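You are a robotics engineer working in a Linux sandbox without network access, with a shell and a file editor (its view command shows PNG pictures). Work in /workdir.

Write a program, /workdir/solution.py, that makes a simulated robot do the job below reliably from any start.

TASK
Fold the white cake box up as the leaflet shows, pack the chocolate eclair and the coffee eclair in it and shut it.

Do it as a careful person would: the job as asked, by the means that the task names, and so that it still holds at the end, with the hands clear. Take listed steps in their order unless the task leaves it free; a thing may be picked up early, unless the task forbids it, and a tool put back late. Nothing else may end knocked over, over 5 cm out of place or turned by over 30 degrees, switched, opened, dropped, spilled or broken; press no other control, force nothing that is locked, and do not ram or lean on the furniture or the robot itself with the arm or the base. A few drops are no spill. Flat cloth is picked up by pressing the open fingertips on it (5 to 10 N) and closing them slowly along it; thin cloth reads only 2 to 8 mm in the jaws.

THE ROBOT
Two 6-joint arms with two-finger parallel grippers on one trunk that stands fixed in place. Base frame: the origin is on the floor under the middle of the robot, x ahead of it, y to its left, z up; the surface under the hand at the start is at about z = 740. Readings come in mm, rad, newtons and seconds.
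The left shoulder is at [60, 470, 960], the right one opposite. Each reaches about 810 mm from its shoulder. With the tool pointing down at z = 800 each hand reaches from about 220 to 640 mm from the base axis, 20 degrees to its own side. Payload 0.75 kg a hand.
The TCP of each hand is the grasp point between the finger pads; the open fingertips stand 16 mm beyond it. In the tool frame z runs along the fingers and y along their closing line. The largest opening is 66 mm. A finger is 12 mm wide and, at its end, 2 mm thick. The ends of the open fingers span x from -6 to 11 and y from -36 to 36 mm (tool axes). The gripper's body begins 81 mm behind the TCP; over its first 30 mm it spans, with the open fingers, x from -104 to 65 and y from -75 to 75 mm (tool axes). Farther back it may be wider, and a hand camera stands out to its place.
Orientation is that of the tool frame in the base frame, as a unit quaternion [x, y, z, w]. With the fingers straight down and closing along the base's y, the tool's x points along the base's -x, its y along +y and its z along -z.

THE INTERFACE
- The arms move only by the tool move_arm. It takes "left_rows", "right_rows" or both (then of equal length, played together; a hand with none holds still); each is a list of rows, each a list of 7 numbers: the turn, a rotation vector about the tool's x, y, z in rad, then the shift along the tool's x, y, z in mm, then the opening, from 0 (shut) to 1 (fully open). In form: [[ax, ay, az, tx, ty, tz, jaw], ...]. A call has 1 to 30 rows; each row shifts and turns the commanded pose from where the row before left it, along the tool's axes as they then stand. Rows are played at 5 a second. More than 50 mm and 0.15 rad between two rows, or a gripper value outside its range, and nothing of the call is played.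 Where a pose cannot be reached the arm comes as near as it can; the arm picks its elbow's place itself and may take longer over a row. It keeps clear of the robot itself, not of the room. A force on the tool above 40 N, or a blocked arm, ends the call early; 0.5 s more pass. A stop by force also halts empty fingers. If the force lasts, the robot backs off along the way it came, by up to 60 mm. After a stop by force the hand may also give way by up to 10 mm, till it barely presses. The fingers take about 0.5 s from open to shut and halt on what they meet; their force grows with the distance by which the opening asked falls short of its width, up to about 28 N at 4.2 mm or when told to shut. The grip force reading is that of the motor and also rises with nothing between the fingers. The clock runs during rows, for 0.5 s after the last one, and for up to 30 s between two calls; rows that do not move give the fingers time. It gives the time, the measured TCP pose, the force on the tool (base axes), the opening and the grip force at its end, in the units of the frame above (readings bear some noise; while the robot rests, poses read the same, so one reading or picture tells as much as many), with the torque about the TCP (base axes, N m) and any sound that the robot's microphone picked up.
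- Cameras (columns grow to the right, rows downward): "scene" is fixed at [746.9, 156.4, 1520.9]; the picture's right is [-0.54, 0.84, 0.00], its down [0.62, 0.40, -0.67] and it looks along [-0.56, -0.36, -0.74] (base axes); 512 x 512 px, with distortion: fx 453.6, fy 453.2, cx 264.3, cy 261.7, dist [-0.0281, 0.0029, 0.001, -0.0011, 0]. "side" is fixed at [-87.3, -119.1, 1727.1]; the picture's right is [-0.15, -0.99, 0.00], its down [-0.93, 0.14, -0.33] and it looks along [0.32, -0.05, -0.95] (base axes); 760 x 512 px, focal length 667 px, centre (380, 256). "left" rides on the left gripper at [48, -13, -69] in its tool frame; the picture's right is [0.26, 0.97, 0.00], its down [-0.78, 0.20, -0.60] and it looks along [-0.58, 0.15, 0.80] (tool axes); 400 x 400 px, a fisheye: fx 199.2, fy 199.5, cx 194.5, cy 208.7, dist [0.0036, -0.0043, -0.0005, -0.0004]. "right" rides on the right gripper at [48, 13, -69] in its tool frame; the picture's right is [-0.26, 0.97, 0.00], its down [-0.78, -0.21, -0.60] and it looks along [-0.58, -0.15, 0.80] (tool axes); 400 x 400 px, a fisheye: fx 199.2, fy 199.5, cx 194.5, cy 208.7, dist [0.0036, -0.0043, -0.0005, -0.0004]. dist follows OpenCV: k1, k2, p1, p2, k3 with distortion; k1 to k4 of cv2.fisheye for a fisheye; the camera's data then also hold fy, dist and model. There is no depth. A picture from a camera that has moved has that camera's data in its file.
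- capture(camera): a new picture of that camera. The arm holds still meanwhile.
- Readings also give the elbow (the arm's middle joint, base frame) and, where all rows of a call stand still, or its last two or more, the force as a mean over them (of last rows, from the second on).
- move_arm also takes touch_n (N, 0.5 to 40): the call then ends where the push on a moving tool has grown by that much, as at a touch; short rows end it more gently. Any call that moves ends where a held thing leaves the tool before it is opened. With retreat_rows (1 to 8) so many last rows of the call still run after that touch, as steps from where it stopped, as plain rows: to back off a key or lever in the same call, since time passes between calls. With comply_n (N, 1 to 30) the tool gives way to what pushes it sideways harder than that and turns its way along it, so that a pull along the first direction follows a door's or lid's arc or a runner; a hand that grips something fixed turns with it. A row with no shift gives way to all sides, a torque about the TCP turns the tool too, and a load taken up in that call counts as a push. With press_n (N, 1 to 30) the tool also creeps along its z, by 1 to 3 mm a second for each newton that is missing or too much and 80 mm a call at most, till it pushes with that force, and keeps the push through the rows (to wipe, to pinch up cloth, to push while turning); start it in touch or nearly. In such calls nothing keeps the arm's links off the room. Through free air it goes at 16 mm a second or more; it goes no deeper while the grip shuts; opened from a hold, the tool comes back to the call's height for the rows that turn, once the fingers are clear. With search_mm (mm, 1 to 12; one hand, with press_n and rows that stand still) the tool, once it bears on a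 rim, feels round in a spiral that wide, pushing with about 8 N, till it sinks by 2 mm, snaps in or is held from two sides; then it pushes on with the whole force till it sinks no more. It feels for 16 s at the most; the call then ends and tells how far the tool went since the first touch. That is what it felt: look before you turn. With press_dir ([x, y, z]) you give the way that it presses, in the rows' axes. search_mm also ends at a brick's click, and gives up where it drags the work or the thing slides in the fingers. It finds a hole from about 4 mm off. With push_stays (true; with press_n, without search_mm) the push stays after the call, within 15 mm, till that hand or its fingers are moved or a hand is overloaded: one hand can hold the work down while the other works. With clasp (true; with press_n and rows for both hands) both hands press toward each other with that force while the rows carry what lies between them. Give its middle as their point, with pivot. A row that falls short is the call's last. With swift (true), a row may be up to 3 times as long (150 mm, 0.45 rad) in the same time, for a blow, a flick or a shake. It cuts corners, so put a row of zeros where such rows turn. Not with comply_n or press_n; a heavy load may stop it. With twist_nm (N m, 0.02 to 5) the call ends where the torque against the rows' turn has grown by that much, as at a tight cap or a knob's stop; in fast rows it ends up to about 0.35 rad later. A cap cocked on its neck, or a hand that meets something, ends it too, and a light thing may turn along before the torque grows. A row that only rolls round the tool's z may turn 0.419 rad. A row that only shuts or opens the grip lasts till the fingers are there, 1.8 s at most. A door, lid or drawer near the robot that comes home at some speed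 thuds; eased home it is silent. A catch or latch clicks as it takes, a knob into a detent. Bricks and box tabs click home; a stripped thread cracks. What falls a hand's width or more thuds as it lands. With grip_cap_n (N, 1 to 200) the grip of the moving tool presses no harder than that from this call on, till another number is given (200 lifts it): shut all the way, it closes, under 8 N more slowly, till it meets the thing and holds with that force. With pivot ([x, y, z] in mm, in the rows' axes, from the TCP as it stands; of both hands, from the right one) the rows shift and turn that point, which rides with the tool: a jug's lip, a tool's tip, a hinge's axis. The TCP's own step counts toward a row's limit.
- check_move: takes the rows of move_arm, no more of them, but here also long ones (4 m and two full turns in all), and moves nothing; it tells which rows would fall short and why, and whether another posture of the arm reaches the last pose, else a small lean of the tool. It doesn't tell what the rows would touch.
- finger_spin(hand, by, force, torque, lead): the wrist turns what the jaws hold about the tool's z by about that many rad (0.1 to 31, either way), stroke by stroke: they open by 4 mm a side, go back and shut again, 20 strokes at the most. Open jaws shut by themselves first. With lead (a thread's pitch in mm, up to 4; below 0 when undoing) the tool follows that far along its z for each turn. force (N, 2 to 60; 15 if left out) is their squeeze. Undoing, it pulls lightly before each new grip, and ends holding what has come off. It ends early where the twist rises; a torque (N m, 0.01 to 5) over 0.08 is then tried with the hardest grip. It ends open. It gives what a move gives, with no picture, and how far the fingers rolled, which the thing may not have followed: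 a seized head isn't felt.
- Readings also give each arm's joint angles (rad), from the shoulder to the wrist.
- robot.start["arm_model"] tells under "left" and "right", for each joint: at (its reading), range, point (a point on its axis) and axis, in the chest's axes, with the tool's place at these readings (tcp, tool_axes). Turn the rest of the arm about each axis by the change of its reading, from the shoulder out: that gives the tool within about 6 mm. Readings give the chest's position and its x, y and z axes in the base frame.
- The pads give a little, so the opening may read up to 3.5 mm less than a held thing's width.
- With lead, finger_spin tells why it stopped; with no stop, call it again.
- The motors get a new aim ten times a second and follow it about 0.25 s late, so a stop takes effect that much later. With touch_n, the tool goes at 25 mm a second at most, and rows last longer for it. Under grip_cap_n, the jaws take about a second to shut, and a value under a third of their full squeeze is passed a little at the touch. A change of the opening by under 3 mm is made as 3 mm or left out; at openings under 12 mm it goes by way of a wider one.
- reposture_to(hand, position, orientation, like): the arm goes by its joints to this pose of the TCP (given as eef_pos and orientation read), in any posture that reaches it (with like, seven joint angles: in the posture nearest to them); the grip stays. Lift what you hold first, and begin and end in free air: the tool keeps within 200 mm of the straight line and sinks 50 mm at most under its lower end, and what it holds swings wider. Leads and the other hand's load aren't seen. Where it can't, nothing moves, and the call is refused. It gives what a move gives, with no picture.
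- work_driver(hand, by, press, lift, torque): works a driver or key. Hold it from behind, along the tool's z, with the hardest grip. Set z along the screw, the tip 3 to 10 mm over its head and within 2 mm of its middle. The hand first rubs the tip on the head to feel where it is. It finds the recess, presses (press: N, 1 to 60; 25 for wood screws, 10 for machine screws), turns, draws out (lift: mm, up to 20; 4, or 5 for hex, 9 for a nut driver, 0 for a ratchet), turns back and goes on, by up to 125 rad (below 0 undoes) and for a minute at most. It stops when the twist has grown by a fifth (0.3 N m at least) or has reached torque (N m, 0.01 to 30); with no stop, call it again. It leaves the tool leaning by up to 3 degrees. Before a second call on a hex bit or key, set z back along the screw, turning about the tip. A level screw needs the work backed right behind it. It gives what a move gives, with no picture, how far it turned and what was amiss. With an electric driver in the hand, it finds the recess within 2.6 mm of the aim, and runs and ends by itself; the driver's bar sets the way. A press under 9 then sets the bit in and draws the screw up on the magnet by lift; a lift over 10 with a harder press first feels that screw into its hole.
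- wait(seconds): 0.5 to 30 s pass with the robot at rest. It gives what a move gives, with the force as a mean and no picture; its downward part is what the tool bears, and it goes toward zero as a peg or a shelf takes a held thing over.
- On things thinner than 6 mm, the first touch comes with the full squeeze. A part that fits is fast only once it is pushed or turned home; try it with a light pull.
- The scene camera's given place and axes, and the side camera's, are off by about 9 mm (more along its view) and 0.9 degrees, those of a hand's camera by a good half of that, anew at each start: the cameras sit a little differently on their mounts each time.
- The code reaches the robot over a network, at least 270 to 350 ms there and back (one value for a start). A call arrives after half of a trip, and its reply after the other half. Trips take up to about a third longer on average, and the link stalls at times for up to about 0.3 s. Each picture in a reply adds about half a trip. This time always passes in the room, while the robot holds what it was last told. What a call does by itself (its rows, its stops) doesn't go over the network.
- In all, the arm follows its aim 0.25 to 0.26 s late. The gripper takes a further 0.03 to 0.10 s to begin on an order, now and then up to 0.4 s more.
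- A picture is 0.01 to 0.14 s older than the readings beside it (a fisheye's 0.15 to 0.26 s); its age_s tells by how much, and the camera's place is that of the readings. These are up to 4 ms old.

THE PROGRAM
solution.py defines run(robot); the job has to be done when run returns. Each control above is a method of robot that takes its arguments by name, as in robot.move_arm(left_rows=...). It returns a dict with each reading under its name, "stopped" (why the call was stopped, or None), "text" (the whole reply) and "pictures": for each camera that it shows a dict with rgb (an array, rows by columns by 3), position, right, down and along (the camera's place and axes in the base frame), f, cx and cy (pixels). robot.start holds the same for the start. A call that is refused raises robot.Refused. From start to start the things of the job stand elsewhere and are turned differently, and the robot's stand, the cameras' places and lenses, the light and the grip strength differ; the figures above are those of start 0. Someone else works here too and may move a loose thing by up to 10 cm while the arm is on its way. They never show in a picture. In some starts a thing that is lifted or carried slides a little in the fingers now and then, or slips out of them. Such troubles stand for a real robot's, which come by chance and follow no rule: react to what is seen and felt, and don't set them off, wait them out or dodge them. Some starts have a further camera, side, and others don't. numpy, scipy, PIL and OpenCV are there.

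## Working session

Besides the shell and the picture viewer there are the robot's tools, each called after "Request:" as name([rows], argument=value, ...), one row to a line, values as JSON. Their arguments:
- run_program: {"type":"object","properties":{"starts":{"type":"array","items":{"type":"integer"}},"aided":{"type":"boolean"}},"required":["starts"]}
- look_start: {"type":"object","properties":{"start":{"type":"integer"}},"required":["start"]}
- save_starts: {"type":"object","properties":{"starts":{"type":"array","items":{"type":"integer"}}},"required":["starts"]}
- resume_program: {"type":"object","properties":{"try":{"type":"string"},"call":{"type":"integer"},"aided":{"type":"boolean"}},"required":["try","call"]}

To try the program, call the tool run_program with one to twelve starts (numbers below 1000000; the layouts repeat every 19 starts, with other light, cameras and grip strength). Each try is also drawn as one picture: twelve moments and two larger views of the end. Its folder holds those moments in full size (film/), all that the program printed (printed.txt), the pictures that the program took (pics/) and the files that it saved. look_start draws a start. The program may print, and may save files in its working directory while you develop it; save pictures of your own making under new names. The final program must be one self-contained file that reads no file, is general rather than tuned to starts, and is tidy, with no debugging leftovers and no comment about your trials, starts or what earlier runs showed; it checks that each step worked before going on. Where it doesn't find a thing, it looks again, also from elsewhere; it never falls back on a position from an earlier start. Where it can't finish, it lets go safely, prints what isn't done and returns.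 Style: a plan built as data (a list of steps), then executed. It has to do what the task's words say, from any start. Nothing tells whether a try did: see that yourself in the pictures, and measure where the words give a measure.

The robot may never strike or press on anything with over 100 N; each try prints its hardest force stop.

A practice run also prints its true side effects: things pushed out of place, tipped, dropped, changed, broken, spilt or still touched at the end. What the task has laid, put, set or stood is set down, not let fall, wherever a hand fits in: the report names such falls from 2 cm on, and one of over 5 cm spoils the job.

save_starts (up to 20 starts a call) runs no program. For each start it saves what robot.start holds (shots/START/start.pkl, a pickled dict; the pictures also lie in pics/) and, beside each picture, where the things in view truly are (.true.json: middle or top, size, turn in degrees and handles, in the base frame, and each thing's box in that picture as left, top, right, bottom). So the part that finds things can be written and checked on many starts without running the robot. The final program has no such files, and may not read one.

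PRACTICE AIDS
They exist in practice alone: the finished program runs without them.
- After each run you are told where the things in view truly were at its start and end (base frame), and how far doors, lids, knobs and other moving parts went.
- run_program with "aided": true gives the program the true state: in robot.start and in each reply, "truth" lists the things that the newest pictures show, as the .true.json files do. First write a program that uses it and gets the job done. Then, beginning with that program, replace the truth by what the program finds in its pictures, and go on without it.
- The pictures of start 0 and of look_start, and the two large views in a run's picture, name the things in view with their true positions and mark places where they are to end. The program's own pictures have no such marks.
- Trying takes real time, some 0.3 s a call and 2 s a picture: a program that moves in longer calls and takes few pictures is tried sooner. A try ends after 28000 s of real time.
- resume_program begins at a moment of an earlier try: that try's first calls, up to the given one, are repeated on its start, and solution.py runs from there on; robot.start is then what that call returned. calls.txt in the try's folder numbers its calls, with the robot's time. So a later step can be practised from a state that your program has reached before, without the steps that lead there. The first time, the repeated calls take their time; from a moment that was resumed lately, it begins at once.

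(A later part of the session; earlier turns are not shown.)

Request:
run_program(starts=[0,1,3,4,5,6,8,9,10,11,12,13], aided=true)

```text
start 0: the program ran to its end; ended at 1351 s after 620 calls; force stops 0; side effects: none; picture: runs/071_start0/film.png
truly, at the start (base frame, mm): white cake box middle [302.0, -275.0, 741.0], turned -177.0 degrees; chocolate eclair middle [295.0, 131.0, 756.0], turned -162.0 degrees; white cake box inside top [302.0, -277.0, 743.0], turned -177.0 degrees; coffee eclair middle [222.0, 108.0, 756.0], turned -162.0 degrees; white cake box left back ear middle [414.0, -380.0, 741.0], turned to 0.0 degrees (shut 90.0, open 0.0); cake box leaflet middle [586.0, -262.0, 873.0], turned -87.0 degrees; white cake box left side middle [408.0, -270.0, 741.0], turned to 0.0 degrees (shut 90.0, open 0.0); white cake box back wall middle [308.0, -387.0, 741.0], turned to -0.0 degrees (shut 90.0, open 0.0); white cake box left lid wing middle [410.0, -490.0, 741.0], turned to 0.0 degrees (shut 90.0, open 0.0); white cake box lid middle [314.0, -492.0, 741.0], turned to 0.0 degrees (shut 90.0, open 0.0); small baking tray middle [258.0, 120.0, 745.0], turned -162.0 degrees; white cake box right back ear middle [202.0, -392.0, 741.0], turned to 0.0 degrees (shut 90.0, open 0.0); white cake box left front ear middle [402.0, -157.0, 741.0], turned to -0.0 degrees (shut 90.0, open 0.0); white cake box inner wall middle [293.0, -109.0, 741.0], turned to 0.0 degrees (shut 90.0, open 0.0); white cake box right side middle [196.0, -281.0, 741.0], turned to 0.0 degrees (shut 90.0, open 0.0); white cake box front wall middle [296.0, -164.0, 741.0], turned to -0.0 degrees (shut 90.0, open 0.0)
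truly, at the end (base frame, mm): white cake box middle [345.0, -228.0, 742.0], turned 179.0 degrees; chocolate eclair middle [295.0, 131.0, 756.0], turned -162.0 degrees; white cake box inside top [345.0, -230.0, 743.0], turned 179.0 degrees; coffee eclair middle [222.0, 108.0, 756.0], turned -162.0 degrees; white cake box right lid wing middle [245.0, -447.0, 742.0], turned to 0.3 degrees (shut 90.0, open 0.0); white cake box lid middle [341.0, -446.0, 741.0], turned to 0.0 degrees (shut 90.0, open 0.0); white cake box lid flap middle [339.0, -547.0, 742.0], turned to 0.0 degrees (shut 90.0, open 0.0); white cake box right back ear middle [284.0, -315.0, 771.0], turned to 80.5 degrees (shut 90.0, open 0.0); white cake box back wall middle [343.0, -340.0, 742.0], turned to -0.0 degrees (shut 90.0, open 0.0); white cake box left back ear middle [402.0, -318.0, 770.0], turned to 78.3 degrees (shut 90.0, open 0.0); white cake box left lid wing middle [437.0, -451.0, 742.0], turned to 0.8 degrees (shut 90.0, open 0.0); white cake box right side middle [259.0, -227.0, 766.0], turned to 78.7 degrees (shut 90.0, open 0.0); white cake box left side middle [430.0, -230.0, 766.0], turned to 81.8 degrees (shut 90.0, open 0.0); cake box leaflet middle [587.0, -261.0, 873.0], turned -87.0 degrees; white cake box right front ear middle [287.0, -132.0, 771.0], turned to 65.8 degrees (shut 90.0, open 0.0); white cake box left front ear middle [404.0, -139.0, 770.0], turned to 76.0 degrees (shut 90.0, open 0.0)
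truly, parts that move: white cake box left back ear turns from 90 (shut) to 0 (open) degrees: 0 at the start, -7.4 to 134.8 on the way, 78.3 at the end; white cake box left side turns from 90 (shut) to 0 (open) degrees: 0 at the start, 0 to 138.1 on the way, 81.8 at the end; white cake box back wall turns from 90 (shut) to 0 (open) degrees: -0 at the start, -0.8 to 3.8 on the way, -0 at the end; white cake box left lid wing turns from 90 (shut) to 0 (open) degrees: 0 at the start, 0 to 0.8 on the way, 0.8 at the end; white cake box lid turns from 90 (shut) to 0 (open) degrees: 0 at the start, -0.1 to 0 on the way, 0 at the end; white cake box right back ear turns from 90 (shut) to 0 (open) degrees: 0 at the start, -8.8 to 138.3 on the way, 80.5 at the end; white cake box left front ear turns from 90 (shut) to 0 (open) degrees: -0 at the start, -7.4 to 133.5 on the way, 76 at the end; white cake box inner wall turns from 90 (shut) to 0 (open) degrees: 0 at the start, -0.4 to 124.9 on the way, 74 at the end
Not done: lift the front wall; roll the inner wall into its slots; stand the lid's far wing up; stand the lid's near wing up; stand the lid's flap up; set the back ears square; lift the lid off the table; raise the back wall; pack the first eclair; pack the second eclair; shut the lid

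start 1: the program ran to its end; ended at 1418 s after 584 calls; force stops 0; side effects: none; picture: runs/071_start1/film.png
truly, at the start (base frame, mm): white cake box middle [317.0, -82.0, 741.0], turned 165.0 degrees; chocolate eclair middle [384.0, 335.0, 756.0], turned -143.0 degrees; white cake box inside top [316.0, -84.0, 743.0], turned 165.0 degrees; coffee eclair middle [324.0, 289.0, 756.0], turned -143.0 degrees; white cake box front wall middle [346.0, 25.0, 741.0], turned to -0.0 degrees (shut 90.0, open 0.0); white cake box left side middle [419.0, -110.0, 741.0], turned to 0.0 degrees (shut 90.0, open 0.0); white cake box wall top middle [353.0, 52.0, 741.0], turned to -0.0 degrees (shut 90.0, open 0.0); white cake box left front ear middle [449.0, -2.0, 741.0], turned to -0.0 degrees (shut 90.0, open 0.0); white cake box right side middle [214.0, -55.0, 741.0], turned to 0.0 degrees (shut 90.0, open 0.0); white cake box inner wall middle [360.0, 78.0, 741.0], turned to 0.0 degrees (shut 90.0, open 0.0); white cake box back wall middle [287.0, -190.0, 741.0], turned to -0.0 degrees (shut 90.0, open 0.0); white cake box right front ear middle [244.0, 54.0, 741.0], turned to -0.0 degrees (shut 90.0, open 0.0); white cake box left back ear middle [390.0, -217.0, 741.0], turned to 0.0 degrees (shut 90.0, open 0.0); white cake box right back ear middle [185.0, -161.0, 741.0], turned to 0.0 degrees (shut 90.0, open 0.0); cake box leaflet middle [633.0, -140.0, 873.0], turned -88.0 degrees; white cake box lid middle [259.0, -292.0, 741.0], turned to 0.0 degrees (shut 90.0, open 0.0)
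truly, at the end (base frame, mm): white cake box middle [355.0, -237.0, 741.0], turned 173.0 degrees; chocolate eclair middle [384.0, 335.0, 756.0], turned -143.0 degrees; white cake box inside top [355.0, -238.0, 743.0], turned 173.0 degrees; coffee eclair middle [324.0, 289.0, 756.0], turned -143.0 degrees; white cake box lid middle [330.0, -452.0, 742.0], turned to -0.0 degrees (shut 90.0, open 0.0); white cake box right lid wing middle [234.0, -445.0, 742.0], turned to 0.1 degrees (shut 90.0, open 0.0); white cake box right back ear middle [285.0, -318.0, 771.0], turned to 77.8 degrees (shut 90.0, open 0.0); white cake box lid flap middle [319.0, -553.0, 741.0], turned to 0.0 degrees (shut 90.0, open 0.0); white cake box left back ear middle [404.0, -332.0, 771.0], turned to 77.4 degrees (shut 90.0, open 0.0); white cake box back wall middle [342.0, -347.0, 742.0], turned to 0.0 degrees (shut 90.0, open 0.0); white cake box left lid wing middle [425.0, -467.0, 742.0], turned to 1.0 degrees (shut 90.0, open 0.0); small baking tray middle [354.0, 312.0, 745.0], turned -143.0 degrees; white cake box right side middle [269.0, -227.0, 766.0], turned to 77.9 degrees (shut 90.0, open 0.0); white cake box left side middle [441.0, -247.0, 766.0], turned to 78.8 degrees (shut 90.0, open 0.0); white cake box right front ear middle [306.0, -135.0, 771.0], turned to 65.0 degrees (shut 90.0, open 0.0); white cake box left front ear middle [423.0, -155.0, 771.0], turned to 78.7 degrees (shut 90.0, open 0.0)
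truly, parts that move: white cake box front wall turns from 90 (shut) to 0 (open) degrees: -0 at the start, -0.2 to 9.3 on the way, 0.7 at the end; white cake box left side turns from 90 (shut) to 0 (open) degrees: 0 at the start, 0 to 136.5 on the way, 78.8 at the end; white cake box wall top turns from 90 (shut) to 0 (open) degrees: -0 at the start, -0.1 to 13.4 on the way, 1.2 at the end; white cake box left front ear turns from 90 (shut) to 0 (open) degrees: -0 at the start, -4.1 to 136.2 on the way, 78.7 at the end; white cake box right side turns from 90 (shut) to 0 (open) degrees: 0 at the start, 0 to 139.4 on the way, 77.9 at the end; white cake box inner wall turns from 90 (shut) to 0 (open) degrees: 0 at the start, -0.3 to 124.7 on the way, 73.9 at the end; white cake box back wall turns from 90 (shut) to 0 (open) degrees: -0 at the start, -0.4 to 3.8 on the way, 0 at the end; white cake box right front ear turns from 90 (shut) to 0 (open) degrees: -0 at the start, -10.1 to 113.6 on the way, 65 at the end
Not done: lift the front wall; roll the inner wall into its slots; stand the lid's far wing up; stand the lid's near wing up; stand the lid's flap up; set the back ears square; lift the lid off the table; raise the back wall; pack the first eclair; pack the second eclair; shut the lid

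start 3: the program ran to its end; ended at 1261 s after 591 calls; force stops 0; side effects: none; picture: runs/071_start3/film.png
truly, at the start (base frame, mm): white cake box middle [362.0, -198.0, 741.0], turned 169.0 degrees; chocolate eclair middle [432.0, 193.0, 756.0], turned -147.0 degrees; white cake box inside top [361.0, -200.0, 743.0], turned 169.0 degrees; coffee eclair middle [369.0, 151.0, 756.0], turned -147.0 degrees; white cake box right side middle [257.0, -177.0, 741.0], turned to 0.0 degrees (shut 90.0, open 0.0); white cake box right front ear middle [280.0, -67.0, 741.0], turned to -0.0 degrees (shut 90.0, open 0.0); white cake box front wall middle [383.0, -89.0, 741.0], turned to -0.0 degrees (shut 90.0, open 0.0); white cake box wall top middle [389.0, -62.0, 741.0], turned to -0.0 degrees (shut 90.0, open 0.0); white cake box right back ear middle [236.0, -286.0, 741.0], turned to 0.0 degrees (shut 90.0, open 0.0); white cake box back wall middle [340.0, -307.0, 741.0], turned to -0.0 degrees (shut 90.0, open 0.0); white cake box inner wall middle [394.0, -35.0, 741.0], turned to 0.0 degrees (shut 90.0, open 0.0); white cake box left side middle [466.0, -219.0, 741.0], turned to 0.0 degrees (shut 90.0, open 0.0); small baking tray middle [400.0, 172.0, 745.0], turned -147.0 degrees; white cake box left front ear middle [488.0, -109.0, 741.0], turned to -0.0 degrees (shut 90.0, open 0.0); white cake box left back ear middle [444.0, -327.0, 741.0], turned to 0.0 degrees (shut 90.0, open 0.0); white cake box right lid wing middle [224.0, -396.0, 741.0], turned to 0.0 degrees (shut 90.0, open 0.0)
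truly, at the end (base frame, mm): white cake box middle [368.0, -212.0, 742.0], turned 176.0 degrees; chocolate eclair middle [432.0, 193.0, 756.0], turned -147.0 degrees; white cake box inside top [368.0, -214.0, 743.0], turned 176.0 degrees; coffee eclair middle [369.0, 151.0, 756.0], turned -147.0 degrees; white cake box right lid wing middle [257.0, -426.0, 742.0], turned to 0.3 degrees (shut 90.0, open 0.0); white cake box lid middle [353.0, -429.0, 741.0], turned to 0.0 degrees (shut 90.0, open 0.0); white cake box lid flap middle [347.0, -530.0, 742.0], turned to 0.0 degrees (shut 90.0, open 0.0); white cake box right back ear middle [301.0, -297.0, 771.0], turned to 77.1 degrees (shut 90.0, open 0.0); white cake box back wall middle [360.0, -323.0, 742.0], turned to -0.0 degrees (shut 90.0, open 0.0); white cake box left lid wing middle [449.0, -438.0, 742.0], turned to 0.9 degrees (shut 90.0, open 0.0); white cake box left back ear middle [420.0, -304.0, 770.0], turned to 79.2 degrees (shut 90.0, open 0.0); white cake box right side middle [281.0, -206.0, 766.0], turned to 77.0 degrees (shut 90.0, open 0.0); white cake box left side middle [453.0, -218.0, 766.0], turned to 80.8 degrees (shut 90.0, open 0.0); small baking tray middle [400.0, 172.0, 745.0], turned -147.0 degrees; white cake box right front ear middle [313.0, -112.0, 771.0], turned to 63.7 degrees (shut 90.0, open 0.0)
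truly, parts that move: white cake box right side turns from 90 (shut) to 0 (open) degrees: 0 at the start, 0 to 135.9 on the way, 77 at the end; white cake box right front ear turns from 90 (shut) to 0 (open) degrees: -0 at the start, -3 to 112.4 on the way, 63.7 at the end; white cake box front wall turns from 90 (shut) to 0 (open) degrees: -0 at the start, -0.2 to 10 on the way, 0.7 at the end; white cake box wall top turns from 90 (shut) to 0 (open) degrees: -0 at the start, -0.1 to 13.8 on the way, 1.2 at the end; white cake box right back ear turns from 90 (shut) to 0 (open) degrees: 0 at the start, -3 to 132.7 on the way, 77.1 at the end; white cake box back wall turns from 90 (shut) to 0 (open) degrees: -0 at the start, -1.3 to 3.8 on the way, -0 at the end; white cake box inner wall turns from 90 (shut) to 0 (open) degrees: 0 at the start, -0.2 to 123.9 on the way, 73.4 at the end; white cake box left side turns from 90 (shut) to 0 (open) degrees: 0 at the start, 0 to 137.7 on the way, 80.8 at the end
Not done: lift the front wall; roll the inner wall into its slots; stand the lid's far wing up; stand the lid's near wing up; stand the lid's flap up; set the back ears square; lift the lid off the table; raise the back wall; pack the first eclair; pack the second eclair; shut the lid

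start 4: the program ran to its end; ended at 1319 s after 627 calls; force stops 0; side effects: none; picture: runs/071_start4/film.png
truly, at the start (base frame, mm): white cake box middle [461.0, -240.0, 741.0], turned 164.0 degrees; chocolate eclair middle [530.0, 117.0, 756.0], turned 178.0 degrees; white cake box inside top [461.0, -242.0, 743.0], turned 164.0 degrees; coffee eclair middle [455.0, 120.0, 756.0], turned 178.0 degrees; white cake box back wall middle [431.0, -347.0, 741.0], turned to -0.0 degrees (shut 90.0, open 0.0); white cake box right back ear middle [329.0, -317.0, 741.0], turned to 0.0 degrees (shut 90.0, open 0.0); white cake box right side middle [359.0, -211.0, 741.0], turned to 0.0 degrees (shut 90.0, open 0.0); white cake box left back ear middle [533.0, -375.0, 741.0], turned to 0.0 degrees (shut 90.0, open 0.0); white cake box left side middle [563.0, -269.0, 741.0], turned to 0.0 degrees (shut 90.0, open 0.0); white cake box lid middle [402.0, -449.0, 741.0], turned to 0.0 degrees (shut 90.0, open 0.0); white cake box right lid wing middle [309.0, -426.0, 741.0], turned to 0.0 degrees (shut 90.0, open 0.0); white cake box front wall middle [492.0, -133.0, 741.0], turned to -0.0 degrees (shut 90.0, open 0.0); white cake box right front ear middle [390.0, -103.0, 741.0], turned to -0.0 degrees (shut 90.0, open 0.0); white cake box left lid wing middle [493.0, -478.0, 741.0], turned to 0.0 degrees (shut 90.0, open 0.0); white cake box wall top middle [500.0, -106.0, 741.0], turned to -0.0 degrees (shut 90.0, open 0.0); cake box leaflet middle [729.0, -290.0, 873.0], turned -89.0 degrees
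truly, at the end (base frame, mm): white cake box middle [373.0, -189.0, 742.0], turned -169.0 degrees; chocolate eclair middle [530.0, 117.0, 756.0], turned 178.0 degrees; white cake box inside top [373.0, -190.0, 743.0], turned -169.0 degrees; coffee eclair middle [455.0, 120.0, 756.0], turned 178.0 degrees; white cake box right lid wing middle [319.0, -423.0, 742.0], turned to 0.1 degrees (shut 90.0, open 0.0); white cake box right back ear middle [330.0, -288.0, 771.0], turned to 76.2 degrees (shut 90.0, open 0.0); white cake box lid middle [413.0, -402.0, 741.0], turned to 0.0 degrees (shut 90.0, open 0.0); white cake box lid flap middle [432.0, -502.0, 741.0], turned to 0.0 degrees (shut 90.0, open 0.0); white cake box back wall middle [393.0, -298.0, 742.0], turned to -0.0 degrees (shut 90.0, open 0.0); white cake box left back ear middle [447.0, -265.0, 770.0], turned to 77.7 degrees (shut 90.0, open 0.0); white cake box left lid wing middle [508.0, -387.0, 742.0], turned to 0.1 degrees (shut 90.0, open 0.0); white cake box right side middle [288.0, -205.0, 766.0], turned to 78.6 degrees (shut 90.0, open 0.0); white cake box left side middle [457.0, -173.0, 766.0], turned to 80.2 degrees (shut 90.0, open 0.0); white cake box right front ear middle [295.0, -105.0, 771.0], turned to 62.3 degrees (shut 90.0, open 0.0)
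truly, parts that move: white cake box back wall turns from 90 (shut) to 0 (open) degrees: -0 at the start, -1.7 to 0.4 on the way, -0 at the end; white cake box right back ear turns from 90 (shut) to 0 (open) degrees: 0 at the start, -10.1 to 130.9 on the way, 76.2 at the end; white cake box right side turns from 90 (shut) to 0 (open) degrees: 0 at the start, 0 to 140.9 on the way, 78.6 at the end; white cake box left back ear turns from 90 (shut) to 0 (open) degrees: 0 at the start, -12.9 to 133.3 on the way, 77.7 at the end; white cake box left side turns from 90 (shut) to 0 (open) degrees: 0 at the start, 0 to 142.3 on the way, 80.2 at the end; white cake box lid turns from 90 (shut) to 0 (open) degrees: 0 at the start, -0.2 to 0.5 on the way, 0 at the end; white cake box right lid wing turns from 90 (shut) to 0 (open) degrees: 0 at the start, 0 to 0.2 on the way, 0.1 at the end; white cake box front wall turns from 90 (shut) to 0 (open) degrees: -0 at the start, -0.1 to 1.4 on the way, -0.1 at the end
Not done: lift the front wall; roll the inner wall into its slots; stand the lid's far wing up; stand the lid's near wing up; stand the lid's flap up; set the back ears square; lift the lid off the table; raise the back wall; pack the first eclair; pack the second eclair; shut the lid

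start 5: the program ran to its end; ended at 1366 s after 592 calls; force stops 0; side effects: none; picture: runs/071_start5/film.png
truly, at the start (base frame, mm): white cake box middle [456.0, -298.0, 741.0], turned -176.0 degrees; chocolate eclair middle [453.0, 111.0, 756.0], turned -146.0 degrees; white cake box inside top [456.0, -299.0, 743.0], turned -176.0 degrees; coffee eclair middle [390.0, 68.0, 756.0], turned -146.0 degrees; white cake box right side middle [350.0, -306.0, 741.0], turned to 0.0 degrees (shut 90.0, open 0.0); white cake box back wall middle [465.0, -409.0, 741.0], turned to -0.0 degrees (shut 90.0, open 0.0); white cake box front wall middle [448.0, -187.0, 741.0], turned to -0.0 degrees (shut 90.0, open 0.0); white cake box right back ear middle [359.0, -416.0, 741.0], turned to 0.0 degrees (shut 90.0, open 0.0); white cake box left side middle [562.0, -290.0, 741.0], turned to 0.0 degrees (shut 90.0, open 0.0); white cake box right front ear middle [342.0, -194.0, 741.0], turned to -0.0 degrees (shut 90.0, open 0.0); white cake box wall top middle [446.0, -159.0, 741.0], turned to -0.0 degrees (shut 90.0, open 0.0); small baking tray middle [422.0, 90.0, 745.0], turned -146.0 degrees; white cake box left back ear middle [570.0, -400.0, 741.0], turned to 0.0 degrees (shut 90.0, open 0.0); white cake box inner wall middle [444.0, -132.0, 741.0], turned to 0.0 degrees (shut 90.0, open 0.0); white cake box left front ear middle [554.0, -178.0, 741.0], turned to -0.0 degrees (shut 90.0, open 0.0); white cake box lid middle [473.0, -514.0, 741.0], turned to 0.0 degrees (shut 90.0, open 0.0)
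truly, at the end (base frame, mm): white cake box middle [302.0, -287.0, 742.0], turned 163.0 degrees; chocolate eclair middle [460.0, 115.0, 756.0], turned -141.0 degrees; white cake box inside top [302.0, -289.0, 743.0], turned 163.0 degrees; coffee eclair middle [401.0, 67.0, 756.0], turned -141.0 degrees; white cake box left back ear middle [333.0, -389.0, 770.0], turned to 78.2 degrees (shut 90.0, open 0.0); white cake box right back ear middle [220.0, -356.0, 771.0], turned to 78.0 degrees (shut 90.0, open 0.0); white cake box lid middle [240.0, -496.0, 741.0], turned to 0.0 degrees (shut 90.0, open 0.0); white cake box left lid wing middle [331.0, -526.0, 742.0], turned to 0.7 degrees (shut 90.0, open 0.0); white cake box back wall middle [271.0, -394.0, 742.0], turned to -0.0 degrees (shut 90.0, open 0.0); white cake box right lid wing middle [147.0, -471.0, 742.0], turned to 0.2 degrees (shut 90.0, open 0.0); white cake box left side middle [384.0, -312.0, 766.0], turned to 81.7 degrees (shut 90.0, open 0.0); white cake box lid flap middle [211.0, -593.0, 741.0], turned to 0.0 degrees (shut 90.0, open 0.0); white cake box right side middle [220.0, -263.0, 766.0], turned to 79.2 degrees (shut 90.0, open 0.0); white cake box left front ear middle [383.0, -217.0, 770.0], turned to 75.9 degrees (shut 90.0, open 0.0); white cake box right front ear middle [271.0, -176.0, 770.0], turned to 60.3 degrees (shut 90.0, open 0.0); white cake box front wall middle [334.0, -181.0, 742.0], turned to 0.7 degrees (shut 90.0, open 0.0)
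truly, parts that move: white cake box right side turns from 90 (shut) to 0 (open) degrees: 0 at the start, 0 to 139.6 on the way, 79.2 at the end; white cake box back wall turns from 90 (shut) to 0 (open) degrees: -0 at the start, -0.6 to 3.9 on the way, -0 at the end; white cake box front wall turns from 90 (shut) to 0 (open) degrees: -0 at the start, -0.2 to 10.5 on the way, 0.7 at the end; white cake box right back ear turns from 90 (shut) to 0 (open) degrees: 0 at the start, -10.4 to 134.4 on the way, 78 at the end; white cake box left side turns from 90 (shut) to 0 (open) degrees: 0 at the start, 0 to 138 on the way, 81.7 at the end; white cake box right front ear turns from 90 (shut) to 0 (open) degrees: -0 at the start, -10.4 to 109.3 on the way, 60.3 at the end; white cake box wall top turns from 90 (shut) to 0 (open) degrees: -0 at the start, -0.2 to 13.4 on the way, 1.2 at the end; white cake box left back ear turns from 90 (shut) to 0 (open) degrees: 0 at the start, -7 to 134.8 on the way, 78.2 at the end
Not done: lift the front wall; roll the inner wall into its slots; stand the lid's far wing up; stand the lid's near wing up; stand the lid's flap up; set the back ears square; lift the lid off the table; raise the back wall; pack the first eclair; pack the second eclair; shut the lid

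start 6: the program ran to its end; ended at 1338 s after 659 calls; force stops 0; side effects: none; picture: runs/071_start6/film.png
truly, at the start (base frame, mm): white cake box middle [345.0, -47.0, 741.0], turned 164.0 degrees; chocolate eclair middle [354.0, 220.0, 756.0], turned 67.0 degrees; white cake box inside top [345.0, -49.0, 743.0], turned 164.0 degrees; coffee eclair middle [384.0, 290.0, 756.0], turned 67.0 degrees; white cake box back wall middle [314.0, -154.0, 741.0], turned to -0.0 degrees (shut 90.0, open 0.0); white cake box left back ear middle [416.0, -183.0, 741.0], turned to 0.0 degrees (shut 90.0, open 0.0); white cake box left side middle [447.0, -77.0, 741.0], turned to -0.0 degrees (shut 90.0, open 0.0); white cake box right back ear middle [212.0, -123.0, 741.0], turned to 0.0 degrees (shut 90.0, open 0.0); white cake box right side middle [244.0, -17.0, 741.0], turned to -0.0 degrees (shut 90.0, open 0.0); white cake box lid middle [284.0, -255.0, 741.0], turned to 0.0 degrees (shut 90.0, open 0.0); small baking tray middle [369.0, 255.0, 745.0], turned 67.0 degrees; white cake box front wall middle [377.0, 60.0, 741.0], turned to -0.0 degrees (shut 90.0, open 0.0); white cake box left lid wing middle [375.0, -286.0, 741.0], turned to 0.0 degrees (shut 90.0, open 0.0); white cake box left front ear middle [479.0, 31.0, 741.0], turned to -0.0 degrees (shut 90.0, open 0.0); white cake box wall top middle [385.0, 86.0, 741.0], turned to -0.0 degrees (shut 90.0, open 0.0); white cake box right lid wing middle [191.0, -231.0, 741.0], turned to 0.0 degrees (shut 90.0, open 0.0)
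truly, at the end (base frame, mm): white cake box middle [389.0, -217.0, 742.0], turned -180.0 degrees; chocolate eclair middle [354.0, 220.0, 756.0], turned 67.0 degrees; white cake box inside top [389.0, -218.0, 743.0], turned -180.0 degrees; coffee eclair middle [384.0, 290.0, 756.0], turned 67.0 degrees; white cake box right lid wing middle [294.0, -438.0, 742.0], turned to 0.2 degrees (shut 90.0, open 0.0); white cake box lid middle [390.0, -434.0, 741.0], turned to 0.0 degrees (shut 90.0, open 0.0); white cake box right back ear middle [328.0, -306.0, 772.0], turned to 76.7 degrees (shut 90.0, open 0.0); white cake box lid flap middle [390.0, -535.0, 741.0], turned to 0.0 degrees (shut 90.0, open 0.0); white cake box back wall middle [389.0, -328.0, 741.0], turned to 0.0 degrees (shut 90.0, open 0.0); white cake box left back ear middle [450.0, -305.0, 771.0], turned to 77.9 degrees (shut 90.0, open 0.0); white cake box left lid wing middle [486.0, -437.0, 742.0], turned to 0.2 degrees (shut 90.0, open 0.0); white cake box right side middle [301.0, -217.0, 765.0], turned to 76.1 degrees (shut 90.0, open 0.0); small baking tray middle [369.0, 255.0, 745.0], turned 67.0 degrees; white cake box left side middle [476.0, -216.0, 766.0], turned to 77.2 degrees (shut 90.0, open 0.0); white cake box right front ear middle [327.0, -122.0, 772.0], turned to 67.3 degrees (shut 90.0, open 0.0); white cake box left front ear middle [448.0, -127.0, 772.0], turned to 77.1 degrees (shut 90.0, open 0.0)
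truly, parts that move: white cake box back wall turns from 90 (shut) to 0 (open) degrees: -0 at the start, -0.4 to 0.2 on the way, 0 at the end; white cake box left back ear turns from 90 (shut) to 0 (open) degrees: 0 at the start, -4 to 134.3 on the way, 77.9 at the end; white cake box left side turns from 90 (shut) to 0 (open) degrees: -0 at the start, -0 to 136.5 on the way, 77.2 at the end; white cake box right back ear turns from 90 (shut) to 0 (open) degrees: 0 at the start, -7.6 to 132.3 on the way, 76.7 at the end; white cake box right side turns from 90 (shut) to 0 (open) degrees: -0 at the start, -0 to 138.2 on the way, 76.1 at the end; white cake box lid turns from 90 (shut) to 0 (open) degrees: 0 at the start, -0.2 to 0.1 on the way, 0 at the end; white cake box front wall turns from 90 (shut) to 0 (open) degrees: -0 at the start, -0.1 to 0.5 on the way, -0.1 at the end; white cake box left lid wing turns from 90 (shut) to 0 (open) degrees: 0 at the start, 0 to 0.3 on the way, 0.2 at the end
Not done: lift the front wall; roll the inner wall into its slots; stand the lid's far wing up; stand the lid's near wing up; stand the lid's flap up; set the back ears square; lift the lid off the table; raise the back wall; pack the first eclair; pack the second eclair; shut the lid

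start 8: the program ran to its end; ended at 1410 s after 681 calls; force stops 0; side effects: none; picture: runs/071_start8/film.png
truly, at the start (base frame, mm): white cake box middle [379.0, -308.0, 741.0], turned -173.0 degrees; chocolate eclair middle [426.0, 165.0, 756.0], turned -113.0 degrees; white cake box inside top [380.0, -310.0, 743.0], turned -173.0 degrees; coffee eclair middle [397.0, 95.0, 756.0], turned -113.0 degrees; white cake box back wall middle [393.0, -419.0, 741.0], turned to -0.0 degrees (shut 90.0, open 0.0); white cake box right side middle [274.0, -321.0, 741.0], turned to 0.0 degrees (shut 90.0, open 0.0); white cake box left side middle [485.0, -296.0, 741.0], turned to 0.0 degrees (shut 90.0, open 0.0); white cake box front wall middle [366.0, -198.0, 741.0], turned to -0.0 degrees (shut 90.0, open 0.0); white cake box right back ear middle [287.0, -431.0, 741.0], turned to 0.0 degrees (shut 90.0, open 0.0); small baking tray middle [411.0, 130.0, 745.0], turned -113.0 degrees; white cake box left back ear middle [498.0, -406.0, 741.0], turned to 0.0 degrees (shut 90.0, open 0.0); white cake box wall top middle [363.0, -170.0, 741.0], turned to -0.0 degrees (shut 90.0, open 0.0); white cake box right front ear middle [261.0, -209.0, 741.0], turned to -0.0 degrees (shut 90.0, open 0.0); cake box leaflet middle [620.0, -350.0, 873.0], turned -89.0 degrees; white cake box left front ear middle [471.0, -184.0, 741.0], turned to -0.0 degrees (shut 90.0, open 0.0); white cake box inner wall middle [360.0, -143.0, 741.0], turned to 0.0 degrees (shut 90.0, open 0.0)
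truly, at the end (base frame, mm): white cake box middle [348.0, -244.0, 742.0], turned 178.0 degrees; chocolate eclair middle [426.0, 165.0, 756.0], turned -113.0 degrees; white cake box inside top [348.0, -246.0, 743.0], turned 178.0 degrees; coffee eclair middle [397.0, 95.0, 756.0], turned -113.0 degrees; white cake box lid middle [339.0, -461.0, 741.0], turned to 0.0 degrees (shut 90.0, open 0.0); white cake box right lid wing middle [243.0, -460.0, 742.0], turned to 0.2 degrees (shut 90.0, open 0.0); white cake box right back ear middle [284.0, -331.0, 772.0], turned to 77.4 degrees (shut 90.0, open 0.0); white cake box lid flap middle [335.0, -562.0, 742.0], turned to 0.0 degrees (shut 90.0, open 0.0); white cake box left back ear middle [403.0, -334.0, 770.0], turned to 80.6 degrees (shut 90.0, open 0.0); white cake box back wall middle [344.0, -355.0, 742.0], turned to -0.0 degrees (shut 90.0, open 0.0); white cake box left lid wing middle [435.0, -468.0, 742.0], turned to 0.7 degrees (shut 90.0, open 0.0); white cake box right side middle [261.0, -240.0, 766.0], turned to 76.6 degrees (shut 90.0, open 0.0); white cake box left side middle [434.0, -248.0, 766.0], turned to 80.3 degrees (shut 90.0, open 0.0); cake box leaflet middle [622.0, -350.0, 873.0], turned -89.0 degrees; white cake box right front ear middle [291.0, -145.0, 771.0], turned to 63.4 degrees (shut 90.0, open 0.0); white cake box left front ear middle [410.0, -157.0, 770.0], turned to 76.6 degrees (shut 90.0, open 0.0)
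truly, parts that move: white cake box back wall turns from 90 (shut) to 0 (open) degrees: -0 at the start, -0.2 to 3.7 on the way, -0 at the end; white cake box right side turns from 90 (shut) to 0 (open) degrees: 0 at the start, 0 to 137.2 on the way, 76.6 at the end; white cake box left side turns from 90 (shut) to 0 (open) degrees: 0 at the start, 0 to 135.8 on the way, 80.3 at the end; white cake box front wall turns from 90 (shut) to 0 (open) degrees: -0 at the start, -0.3 to 9.3 on the way, 0.5 at the end; white cake box right back ear turns from 90 (shut) to 0 (open) degrees: 0 at the start, -5.5 to 133.2 on the way, 77.4 at the end; white cake box left back ear turns from 90 (shut) to 0 (open) degrees: 0 at the start, -2.7 to 138.6 on the way, 80.6 at the end; white cake box wall top turns from 90 (shut) to 0 (open) degrees: -0 at the start, -0.1 to 14 on the way, 1.2 at the end; white cake box right front ear turns from 90 (shut) to 0 (open) degrees: -0 at the start, -5.5 to 112 on the way, 63.4 at the end
Not done: lift the front wall; roll the inner wall into its slots; stand the lid's far wing up; stand the lid's near wing up; stand the lid's flap up; set the back ears square; lift the lid off the table; raise the back wall; pack the first eclair; pack the second eclair; shut the lid

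start 9: the program ran to its end; ended at 1340 s after 676 calls; force stops 0; side effects: none; picture: runs/071_start9/film.png
truly, at the start (base frame, mm): white cake box middle [343.0, -146.0, 741.0], turned 169.0 degrees; chocolate eclair middle [377.0, 201.0, 756.0], turned -128.0 degrees; white cake box inside top [343.0, -148.0, 743.0], turned 169.0 degrees; coffee eclair middle [331.0, 141.0, 756.0], turned -128.0 degrees; small baking tray middle [354.0, 171.0, 745.0], turned -128.0 degrees; white cake box left back ear middle [427.0, -274.0, 741.0], turned to 0.0 degrees (shut 90.0, open 0.0); white cake box left side middle [448.0, -166.0, 741.0], turned to 0.0 degrees (shut 90.0, open 0.0); cake box leaflet middle [620.0, -190.0, 873.0], turned -100.0 degrees; white cake box back wall middle [323.0, -255.0, 741.0], turned to -0.0 degrees (shut 90.0, open 0.0); white cake box inner wall middle [374.0, 18.0, 741.0], turned to 0.0 degrees (shut 90.0, open 0.0); white cake box left lid wing middle [397.0, -380.0, 741.0], turned to 0.0 degrees (shut 90.0, open 0.0); white cake box wall top middle [369.0, -9.0, 741.0], turned to -0.0 degrees (shut 90.0, open 0.0); white cake box lid middle [303.0, -360.0, 741.0], turned to 0.0 degrees (shut 90.0, open 0.0); white cake box front wall middle [364.0, -37.0, 741.0], turned to -0.0 degrees (shut 90.0, open 0.0); white cake box left front ear middle [468.0, -55.0, 741.0], turned to -0.0 degrees (shut 90.0, open 0.0); white cake box right back ear middle [219.0, -235.0, 741.0], turned to 0.0 degrees (shut 90.0, open 0.0)
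truly, at the end (base frame, mm): white cake box middle [355.0, -156.0, 742.0], turned 175.0 degrees; chocolate eclair middle [377.0, 201.0, 756.0], turned -128.0 degrees; white cake box inside top [355.0, -157.0, 743.0], turned 175.0 degrees; coffee eclair middle [331.0, 141.0, 756.0], turned -128.0 degrees; white cake box lid flap middle [329.0, -473.0, 742.0], turned to 0.0 degrees (shut 90.0, open 0.0); white cake box lid middle [337.0, -372.0, 741.0], turned to -0.0 degrees (shut 90.0, open 0.0); white cake box right lid wing middle [241.0, -367.0, 742.0], turned to 0.1 degrees (shut 90.0, open 0.0); white cake box left lid wing middle [432.0, -383.0, 742.0], turned to 0.2 degrees (shut 90.0, open 0.0); white cake box right back ear middle [287.0, -238.0, 772.0], turned to 79.8 degrees (shut 90.0, open 0.0); white cake box back wall middle [346.0, -266.0, 741.0], turned to 0.0 degrees (shut 90.0, open 0.0); white cake box left back ear middle [405.0, -248.0, 770.0], turned to 80.8 degrees (shut 90.0, open 0.0); white cake box right side middle [268.0, -148.0, 765.0], turned to 75.9 degrees (shut 90.0, open 0.0); small baking tray middle [354.0, 171.0, 745.0], turned -128.0 degrees; white cake box left side middle [439.0, -163.0, 766.0], turned to 82.0 degrees (shut 90.0, open 0.0)
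truly, parts that move: white cake box left back ear turns from 90 (shut) to 0 (open) degrees: 0 at the start, -6.9 to 139.1 on the way, 80.8 at the end; white cake box left side turns from 90 (shut) to 0 (open) degrees: 0 at the start, 0 to 137.9 on the way, 82 at the end; white cake box back wall turns from 90 (shut) to 0 (open) degrees: -0 at the start, -1.8 to 0.4 on the way, 0 at the end; white cake box inner wall turns from 90 (shut) to 0 (open) degrees: 0 at the start, -0.5 to 13.3 on the way, -0 at the end; white cake box left lid wing turns from 90 (shut) to 0 (open) degrees: 0 at the start, 0 to 0.3 on the way, 0.2 at the end; white cake box wall top turns from 90 (shut) to 0 (open) degrees: -0 at the start, -0 to 13.7 on the way, 0.9 at the end; white cake box lid turns from 90 (shut) to 0 (open) degrees: 0 at the start, -0.2 to 0.1 on the way, -0 at the end; white cake box front wall turns from 90 (shut) to 0 (open) degrees: -0 at the start, -0.1 to 1.4 on the way, -0 at the end
Not done: lift the front wall; roll the inner wall into its slots; stand the lid's far wing up; stand the lid's near wing up; stand the lid's flap up; set the back ears square; lift the lid off the table; raise the back wall; pack the first eclair; pack the second eclair; shut the lid

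start 10: the program ran to its end; ended at 1269 s after 571 calls; force stops 0; side effects: none; picture: runs/071_start10/film.png
truly, at the start (base frame, mm): white cake box middle [360.0, -146.0, 741.0], turned 166.0 degrees; chocolate eclair middle [402.0, 209.0, 756.0], turned 62.0 degrees; white cake box inside top [359.0, -148.0, 743.0], turned 166.0 degrees; coffee eclair middle [437.0, 277.0, 756.0], turned 62.0 degrees; white cake box right side middle [257.0, -120.0, 741.0], turned to 0.0 degrees (shut 90.0, open 0.0); white cake box front wall middle [387.0, -38.0, 741.0], turned to -0.0 degrees (shut 90.0, open 0.0); white cake box right front ear middle [285.0, -11.0, 741.0], turned to -0.0 degrees (shut 90.0, open 0.0); white cake box wall top middle [394.0, -11.0, 741.0], turned to -0.0 degrees (shut 90.0, open 0.0); white cake box inner wall middle [401.0, 16.0, 741.0], turned to 0.0 degrees (shut 90.0, open 0.0); white cake box left side middle [462.0, -172.0, 741.0], turned to -0.0 degrees (shut 90.0, open 0.0); white cake box back wall middle [332.0, -254.0, 741.0], turned to -0.0 degrees (shut 90.0, open 0.0); white cake box left front ear middle [490.0, -63.0, 741.0], turned to -0.0 degrees (shut 90.0, open 0.0); white cake box right back ear middle [229.0, -227.0, 741.0], turned to 0.0 degrees (shut 90.0, open 0.0); small baking tray middle [420.0, 243.0, 745.0], turned 62.0 degrees; white cake box left back ear middle [435.0, -279.0, 741.0], turned to 0.0 degrees (shut 90.0, open 0.0); white cake box lid middle [306.0, -356.0, 741.0], turned to -0.0 degrees (shut 90.0, open 0.0)
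truly, at the end (base frame, mm): white cake box middle [360.0, -242.0, 742.0], turned 179.0 degrees; chocolate eclair middle [402.0, 209.0, 756.0], turned 62.0 degrees; white cake box inside top [360.0, -244.0, 743.0], turned 179.0 degrees; coffee eclair middle [437.0, 277.0, 756.0], turned 62.0 degrees; white cake box right lid wing middle [259.0, -460.0, 742.0], turned to 0.1 degrees (shut 90.0, open 0.0); white cake box right back ear middle [297.0, -329.0, 772.0], turned to 78.4 degrees (shut 90.0, open 0.0); white cake box lid middle [355.0, -459.0, 741.0], turned to 0.0 degrees (shut 90.0, open 0.0); white cake box lid flap middle [352.0, -561.0, 742.0], turned to 0.0 degrees (shut 90.0, open 0.0); white cake box back wall middle [357.0, -353.0, 742.0], turned to -0.0 degrees (shut 90.0, open 0.0); white cake box left back ear middle [417.0, -332.0, 770.0], turned to 79.2 degrees (shut 90.0, open 0.0); white cake box left lid wing middle [451.0, -465.0, 742.0], turned to 0.8 degrees (shut 90.0, open 0.0); white cake box right side middle [273.0, -240.0, 765.0], turned to 76.3 degrees (shut 90.0, open 0.0); white cake box left side middle [446.0, -244.0, 766.0], turned to 81.2 degrees (shut 90.0, open 0.0); small baking tray middle [420.0, 243.0, 745.0], turned 62.0 degrees; white cake box right front ear middle [301.0, -145.0, 772.0], turned to 64.3 degrees (shut 90.0, open 0.0); white cake box left front ear middle [420.0, -153.0, 770.0], turned to 76.0 degrees (shut 90.0, open 0.0)
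truly, parts that move: white cake box right side turns from 90 (shut) to 0 (open) degrees: 0 at the start, 0 to 137 on the way, 76.3 at the end; white cake box front wall turns from 90 (shut) to 0 (open) degrees: -0 at the start, -0.2 to 9.1 on the way, 0.6 at the end; white cake box right front ear turns from 90 (shut) to 0 (open) degrees: -0 at the start, -5.1 to 113.4 on the way, 64.3 at the end; white cake box wall top turns from 90 (shut) to 0 (open) degrees: -0 at the start, -0 to 13.6 on the way, 1.2 at the end; white cake box inner wall turns from 90 (shut) to 0 (open) degrees: 0 at the start, -0.3 to 124.2 on the way, 73.6 at the end; white cake box left side turns from 90 (shut) to 0 (open) degrees: -0 at the start, -0 to 140.5 on the way, 81.2 at the end; white cake box back wall turns from 90 (shut) to 0 (open) degrees: -0 at the start, -0.9 to 3.6 on the way, -0 at the end; white cake box left front ear turns from 90 (shut) to 0 (open) degrees: -0 at the start, -8.9 to 132 on the way, 76 at the end
Not done: lift the front wall; roll the inner wall into its slots; stand the lid's far wing up; stand the lid's near wing up; stand the lid's flap up; set the back ears square; lift the lid off the table; raise the back wall; pack the first eclair; pack the second eclair; shut the lid

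start 11: the program ran to its end; ended at 1371 s after 648 calls; force stops 0; side effects: none; picture: runs/071_start11/film.png
truly, at the start (base frame, mm): white cake box middle [358.0, -158.0, 741.0], turned 164.0 degrees; chocolate eclair middle [452.0, 274.0, 756.0], turned -147.0 degrees; white cake box inside top [357.0, -160.0, 743.0], turned 164.0 degrees; coffee eclair middle [388.0, 233.0, 756.0], turned -147.0 degrees; small baking tray middle [420.0, 254.0, 745.0], turned -147.0 degrees; white cake box right side middle [256.0, -129.0, 741.0], turned to 0.0 degrees (shut 90.0, open 0.0); white cake box front wall middle [389.0, -51.0, 741.0], turned to -0.0 degrees (shut 90.0, open 0.0); white cake box right front ear middle [287.0, -21.0, 741.0], turned to -0.0 degrees (shut 90.0, open 0.0); white cake box back wall middle [327.0, -265.0, 741.0], turned to -0.0 degrees (shut 90.0, open 0.0); white cake box wall top middle [396.0, -25.0, 741.0], turned to -0.0 degrees (shut 90.0, open 0.0); white cake box left side middle [460.0, -188.0, 741.0], turned to -0.0 degrees (shut 90.0, open 0.0); white cake box right back ear middle [225.0, -235.0, 741.0], turned to 0.0 degrees (shut 90.0, open 0.0); white cake box inner wall middle [404.0, 2.0, 741.0], turned to 0.0 degrees (shut 90.0, open 0.0); white cake box left front ear middle [491.0, -79.0, 741.0], turned to -0.0 degrees (shut 90.0, open 0.0); white cake box left back ear middle [429.0, -294.0, 741.0], turned to 0.0 degrees (shut 90.0, open 0.0); white cake box lid middle [298.0, -367.0, 741.0], turned to -0.0 degrees (shut 90.0, open 0.0)
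truly, at the end (base frame, mm): white cake box middle [391.0, -186.0, 742.0], turned -177.0 degrees; chocolate eclair middle [452.0, 274.0, 756.0], turned -147.0 degrees; white cake box inside top [391.0, -188.0, 743.0], turned -177.0 degrees; coffee eclair middle [388.0, 233.0, 756.0], turned -147.0 degrees; white cake box right lid wing middle [306.0, -411.0, 742.0], turned to 0.1 degrees (shut 90.0, open 0.0); white cake box lid flap middle [407.0, -505.0, 741.0], turned to 0.0 degrees (shut 90.0, open 0.0); white cake box lid middle [402.0, -403.0, 741.0], turned to 0.0 degrees (shut 90.0, open 0.0); white cake box right back ear middle [335.0, -279.0, 771.0], turned to 76.8 degrees (shut 90.0, open 0.0); white cake box back wall middle [397.0, -298.0, 741.0], turned to 0.0 degrees (shut 90.0, open 0.0); white cake box left lid wing middle [498.0, -402.0, 742.0], turned to 0.4 degrees (shut 90.0, open 0.0); white cake box left back ear middle [455.0, -273.0, 770.0], turned to 77.0 degrees (shut 90.0, open 0.0); white cake box right side middle [305.0, -191.0, 766.0], turned to 77.2 degrees (shut 90.0, open 0.0); small baking tray middle [420.0, 254.0, 745.0], turned -147.0 degrees; white cake box left side middle [477.0, -182.0, 766.0], turned to 80.8 degrees (shut 90.0, open 0.0)
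truly, parts that move: white cake box right side turns from 90 (shut) to 0 (open) degrees: 0 at the start, 0 to 138.1 on the way, 77.2 at the end; white cake box front wall turns from 90 (shut) to 0 (open) degrees: -0 at the start, -0.1 to 0.5 on the way, -0 at the end; white cake box right front ear turns from 90 (shut) to 0 (open) degrees: -0 at the start, -7.4 to 113.1 on the way, 63.3 at the end; white cake box back wall turns from 90 (shut) to 0 (open) degrees: -0 at the start, -1.1 to 0.6 on the way, 0 at the end; white cake box wall top turns from 90 (shut) to 0 (open) degrees: -0 at the start, -0.1 to 13.6 on the way, 0.7 at the end; white cake box left side turns from 90 (shut) to 0 (open) degrees: -0 at the start, -0 to 137.4 on the way, 80.8 at the end; white cake box right back ear turns from 90 (shut) to 0 (open) degrees: 0 at the start, -7.4 to 132.3 on the way, 76.8 at the end; white cake box inner wall turns from 90 (shut) to 0 (open) degrees: 0 at the start, -0.4 to 13.5 on the way, -0.2 at the end
Not done: lift the front wall; roll the inner wall into its slots; stand the lid's far wing up; stand the lid's near wing up; stand the lid's flap up; set the back ears square; lift the lid off the table; raise the back wall; pack the first eclair; pack the second eclair; shut the lid

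start 12: the program ran to its end; ended at 1477 s after 712 calls; force stops 0; side effects: none; picture: runs/071_start12/film.png
truly, at the start (base frame, mm): white cake box middle [284.0, -47.0, 741.0], turned -173.0 degrees; chocolate eclair middle [365.0, 324.0, 756.0], turned -164.0 degrees; white cake box inside top [284.0, -49.0, 743.0], turned -173.0 degrees; coffee eclair middle [292.0, 302.0, 756.0], turned -164.0 degrees; white cake box front wall middle [271.0, 63.0, 741.0], turned to -0.0 degrees (shut 90.0, open 0.0); white cake box wall top middle [267.0, 91.0, 741.0], turned to -0.0 degrees (shut 90.0, open 0.0); white cake box left side middle [389.0, -35.0, 741.0], turned to -0.0 degrees (shut 90.0, open 0.0); white cake box right side middle [178.0, -60.0, 741.0], turned to -0.0 degrees (shut 90.0, open 0.0); white cake box left front ear middle [376.0, 77.0, 741.0], turned to -0.0 degrees (shut 90.0, open 0.0); white cake box inner wall middle [264.0, 118.0, 741.0], turned to 0.0 degrees (shut 90.0, open 0.0); white cake box right front ear middle [165.0, 52.0, 741.0], turned to -0.0 degrees (shut 90.0, open 0.0); white cake box back wall middle [297.0, -158.0, 741.0], turned to -0.0 degrees (shut 90.0, open 0.0); small baking tray middle [328.0, 313.0, 745.0], turned -164.0 degrees; white cake box left back ear middle [402.0, -145.0, 741.0], turned to 0.0 degrees (shut 90.0, open 0.0); white cake box right back ear middle [191.0, -169.0, 741.0], turned to 0.0 degrees (shut 90.0, open 0.0); cake box leaflet middle [578.0, -92.0, 873.0], turned -85.0 degrees
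truly, at the end (base frame, mm): white cake box middle [380.0, -176.0, 742.0], turned -178.0 degrees; chocolate eclair middle [365.0, 324.0, 756.0], turned -164.0 degrees; white cake box inside top [380.0, -177.0, 743.0], turned -178.0 degrees; coffee eclair middle [292.0, 302.0, 756.0], turned -164.0 degrees; white cake box right lid wing middle [293.0, -400.0, 742.0], turned to 0.4 degrees (shut 90.0, open 0.0); white cake box lid flap middle [392.0, -494.0, 742.0], turned to 0.0 degrees (shut 90.0, open 0.0); white cake box lid middle [388.0, -393.0, 741.0], turned to 0.0 degrees (shut 90.0, open 0.0); small baking tray middle [328.0, 313.0, 745.0], turned -164.0 degrees; white cake box right back ear middle [323.0, -267.0, 771.0], turned to 78.0 degrees (shut 90.0, open 0.0); white cake box back wall middle [384.0, -287.0, 741.0], turned to 0.0 degrees (shut 90.0, open 0.0); white cake box left lid wing middle [485.0, -392.0, 742.0], turned to 0.3 degrees (shut 90.0, open 0.0); white cake box left back ear middle [443.0, -262.0, 771.0], turned to 77.2 degrees (shut 90.0, open 0.0); white cake box right side middle [294.0, -179.0, 766.0], turned to 78.5 degrees (shut 90.0, open 0.0); white cake box left side middle [466.0, -172.0, 766.0], turned to 79.2 degrees (shut 90.0, open 0.0)
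truly, parts that move: white cake box front wall turns from 90 (shut) to 0 (open) degrees: -0 at the start, -0.1 to 0.8 on the way, -0 at the end; white cake box wall top turns from 90 (shut) to 0 (open) degrees: -0 at the start, -0.1 to 13.3 on the way, 0.5 at the end; white cake box left side turns from 90 (shut) to 0 (open) degrees: -0 at the start, -0 to 140.9 on the way, 79.2 at the end; white cake box right side turns from 90 (shut) to 0 (open) degrees: -0 at the start, -0 to 139.3 on the way, 78.5 at the end; white cake box left front ear turns from 90 (shut) to 0 (open) degrees: -0 at the start, -9.7 to 134.5 on the way, 77.8 at the end; white cake box inner wall turns from 90 (shut) to 0 (open) degrees: 0 at the start, -0.5 to 12.7 on the way, -0.4 at the end; white cake box right front ear turns from 90 (shut) to 0 (open) degrees: -0 at the start, -9.9 to 112.6 on the way, 63.5 at the end; white cake box back wall turns from 90 (shut) to 0 (open) degrees: -0 at the start, -1 to 0.6 on the way, 0 at the end
Not done: lift the front wall; roll the inner wall into its slots; stand the lid's far wing up; stand the lid's near wing up; stand the lid's flap up; set the back ears square; lift the lid off the table; raise the back wall; pack the first eclair; pack the second eclair; shut the lid

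start 13: the program ran to its end; ended at 1263 s after 616 calls; force stops 0; side effects: none; picture: runs/071_start13/film.png
truly, at the start (base frame, mm): white cake box middle [326.0, -93.0, 741.0], turned 166.0 degrees; chocolate eclair middle [421.0, 221.0, 756.0], turned -158.0 degrees; white cake box inside top [326.0, -95.0, 743.0], turned 166.0 degrees; coffee eclair middle [351.0, 193.0, 756.0], turned -158.0 degrees; white cake box back wall middle [299.0, -201.0, 741.0], turned to -0.0 degrees (shut 90.0, open 0.0); white cake box left side middle [429.0, -119.0, 741.0], turned to 0.0 degrees (shut 90.0, open 0.0); white cake box right side middle [223.0, -67.0, 741.0], turned to 0.0 degrees (shut 90.0, open 0.0); white cake box front wall middle [353.0, 15.0, 741.0], turned to -0.0 degrees (shut 90.0, open 0.0); white cake box left back ear middle [402.0, -226.0, 741.0], turned to 0.0 degrees (shut 90.0, open 0.0); white cake box right back ear middle [197.0, -175.0, 741.0], turned to 0.0 degrees (shut 90.0, open 0.0); white cake box wall top middle [360.0, 42.0, 741.0], turned to -0.0 degrees (shut 90.0, open 0.0); white cake box left front ear middle [456.0, -10.0, 741.0], turned to -0.0 degrees (shut 90.0, open 0.0); small baking tray middle [386.0, 207.0, 745.0], turned -158.0 degrees; white cake box right front ear middle [251.0, 42.0, 741.0], turned to -0.0 degrees (shut 90.0, open 0.0); white cake box inner wall middle [367.0, 69.0, 741.0], turned to 0.0 degrees (shut 90.0, open 0.0); white cake box lid middle [274.0, -304.0, 741.0], turned to 0.0 degrees (shut 90.0, open 0.0)
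truly, at the end (base frame, mm): white cake box middle [359.0, -144.0, 742.0], turned 177.0 degrees; chocolate eclair middle [421.0, 221.0, 756.0], turned -158.0 degrees; white cake box inside top [359.0, -146.0, 743.0], turned 177.0 degrees; coffee eclair middle [351.0, 193.0, 756.0], turned -158.0 degrees; white cake box lid flap middle [344.0, -462.0, 741.0], turned to 0.0 degrees (shut 90.0, open 0.0); white cake box right lid wing middle [252.0, -360.0, 742.0], turned to 0.1 degrees (shut 90.0, open 0.0); white cake box lid middle [349.0, -361.0, 741.0], turned to 0.0 degrees (shut 90.0, open 0.0); white cake box left lid wing middle [444.0, -369.0, 742.0], turned to 0.4 degrees (shut 90.0, open 0.0); white cake box right back ear middle [295.0, -229.0, 771.0], turned to 80.8 degrees (shut 90.0, open 0.0); white cake box back wall middle [354.0, -255.0, 741.0], turned to -0.0 degrees (shut 90.0, open 0.0); white cake box left back ear middle [412.0, -234.0, 768.0], turned to 80.5 degrees (shut 90.0, open 0.0); small baking tray middle [386.0, 207.0, 745.0], turned -158.0 degrees; white cake box right side middle [273.0, -140.0, 766.0], turned to 78.2 degrees (shut 90.0, open 0.0); white cake box left side middle [443.0, -148.0, 766.0], turned to 84.5 degrees (shut 90.0, open 0.0)
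truly, parts that move: white cake box back wall turns from 90 (shut) to 0 (open) degrees: -0 at the start, -1.3 to 0.7 on the way, -0 at the end; white cake box left side turns from 90 (shut) to 0 (open) degrees: 0 at the start, 0 to 142.3 on the way, 84.5 at the end; white cake box right side turns from 90 (shut) to 0 (open) degrees: 0 at the start, 0 to 139.1 on the way, 78.2 at the end; white cake box front wall turns from 90 (shut) to 0 (open) degrees: -0 at the start, -0.1 to 1.2 on the way, -0 at the end; white cake box left back ear turns from 90 (shut) to 0 (open) degrees: 0 at the start, -13.1 to 137.7 on the way, 80.5 at the end; white cake box right back ear turns from 90 (shut) to 0 (open) degrees: 0 at the start, -9.3 to 138.2 on the way, 80.8 at the end; white cake box wall top turns from 90 (shut) to 0 (open) degrees: -0 at the start, -0.1 to 13.5 on the way, 0.7 at the end; white cake box left front ear turns from 90 (shut) to 0 (open) degrees: -0 at the start, -12.8 to 132.2 on the way, 73.5 at the end
lift the front wall: out of the right hand's reach
lift the front wall: out of the right hand's reach
lift the front wall: out of the right hand's reach
lift the front wall: out of the right hand's reach
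lift the front wall: out of the right hand's reach
Not done: lift the front wall; roll the inner wall into its slots; stand the lid's far wing up; stand the lid's near wing up; stand the lid's flap up; set the back ears square; lift the lid off the table; raise the back wall; pack the first eclair; pack the second eclair; shut the lid
```

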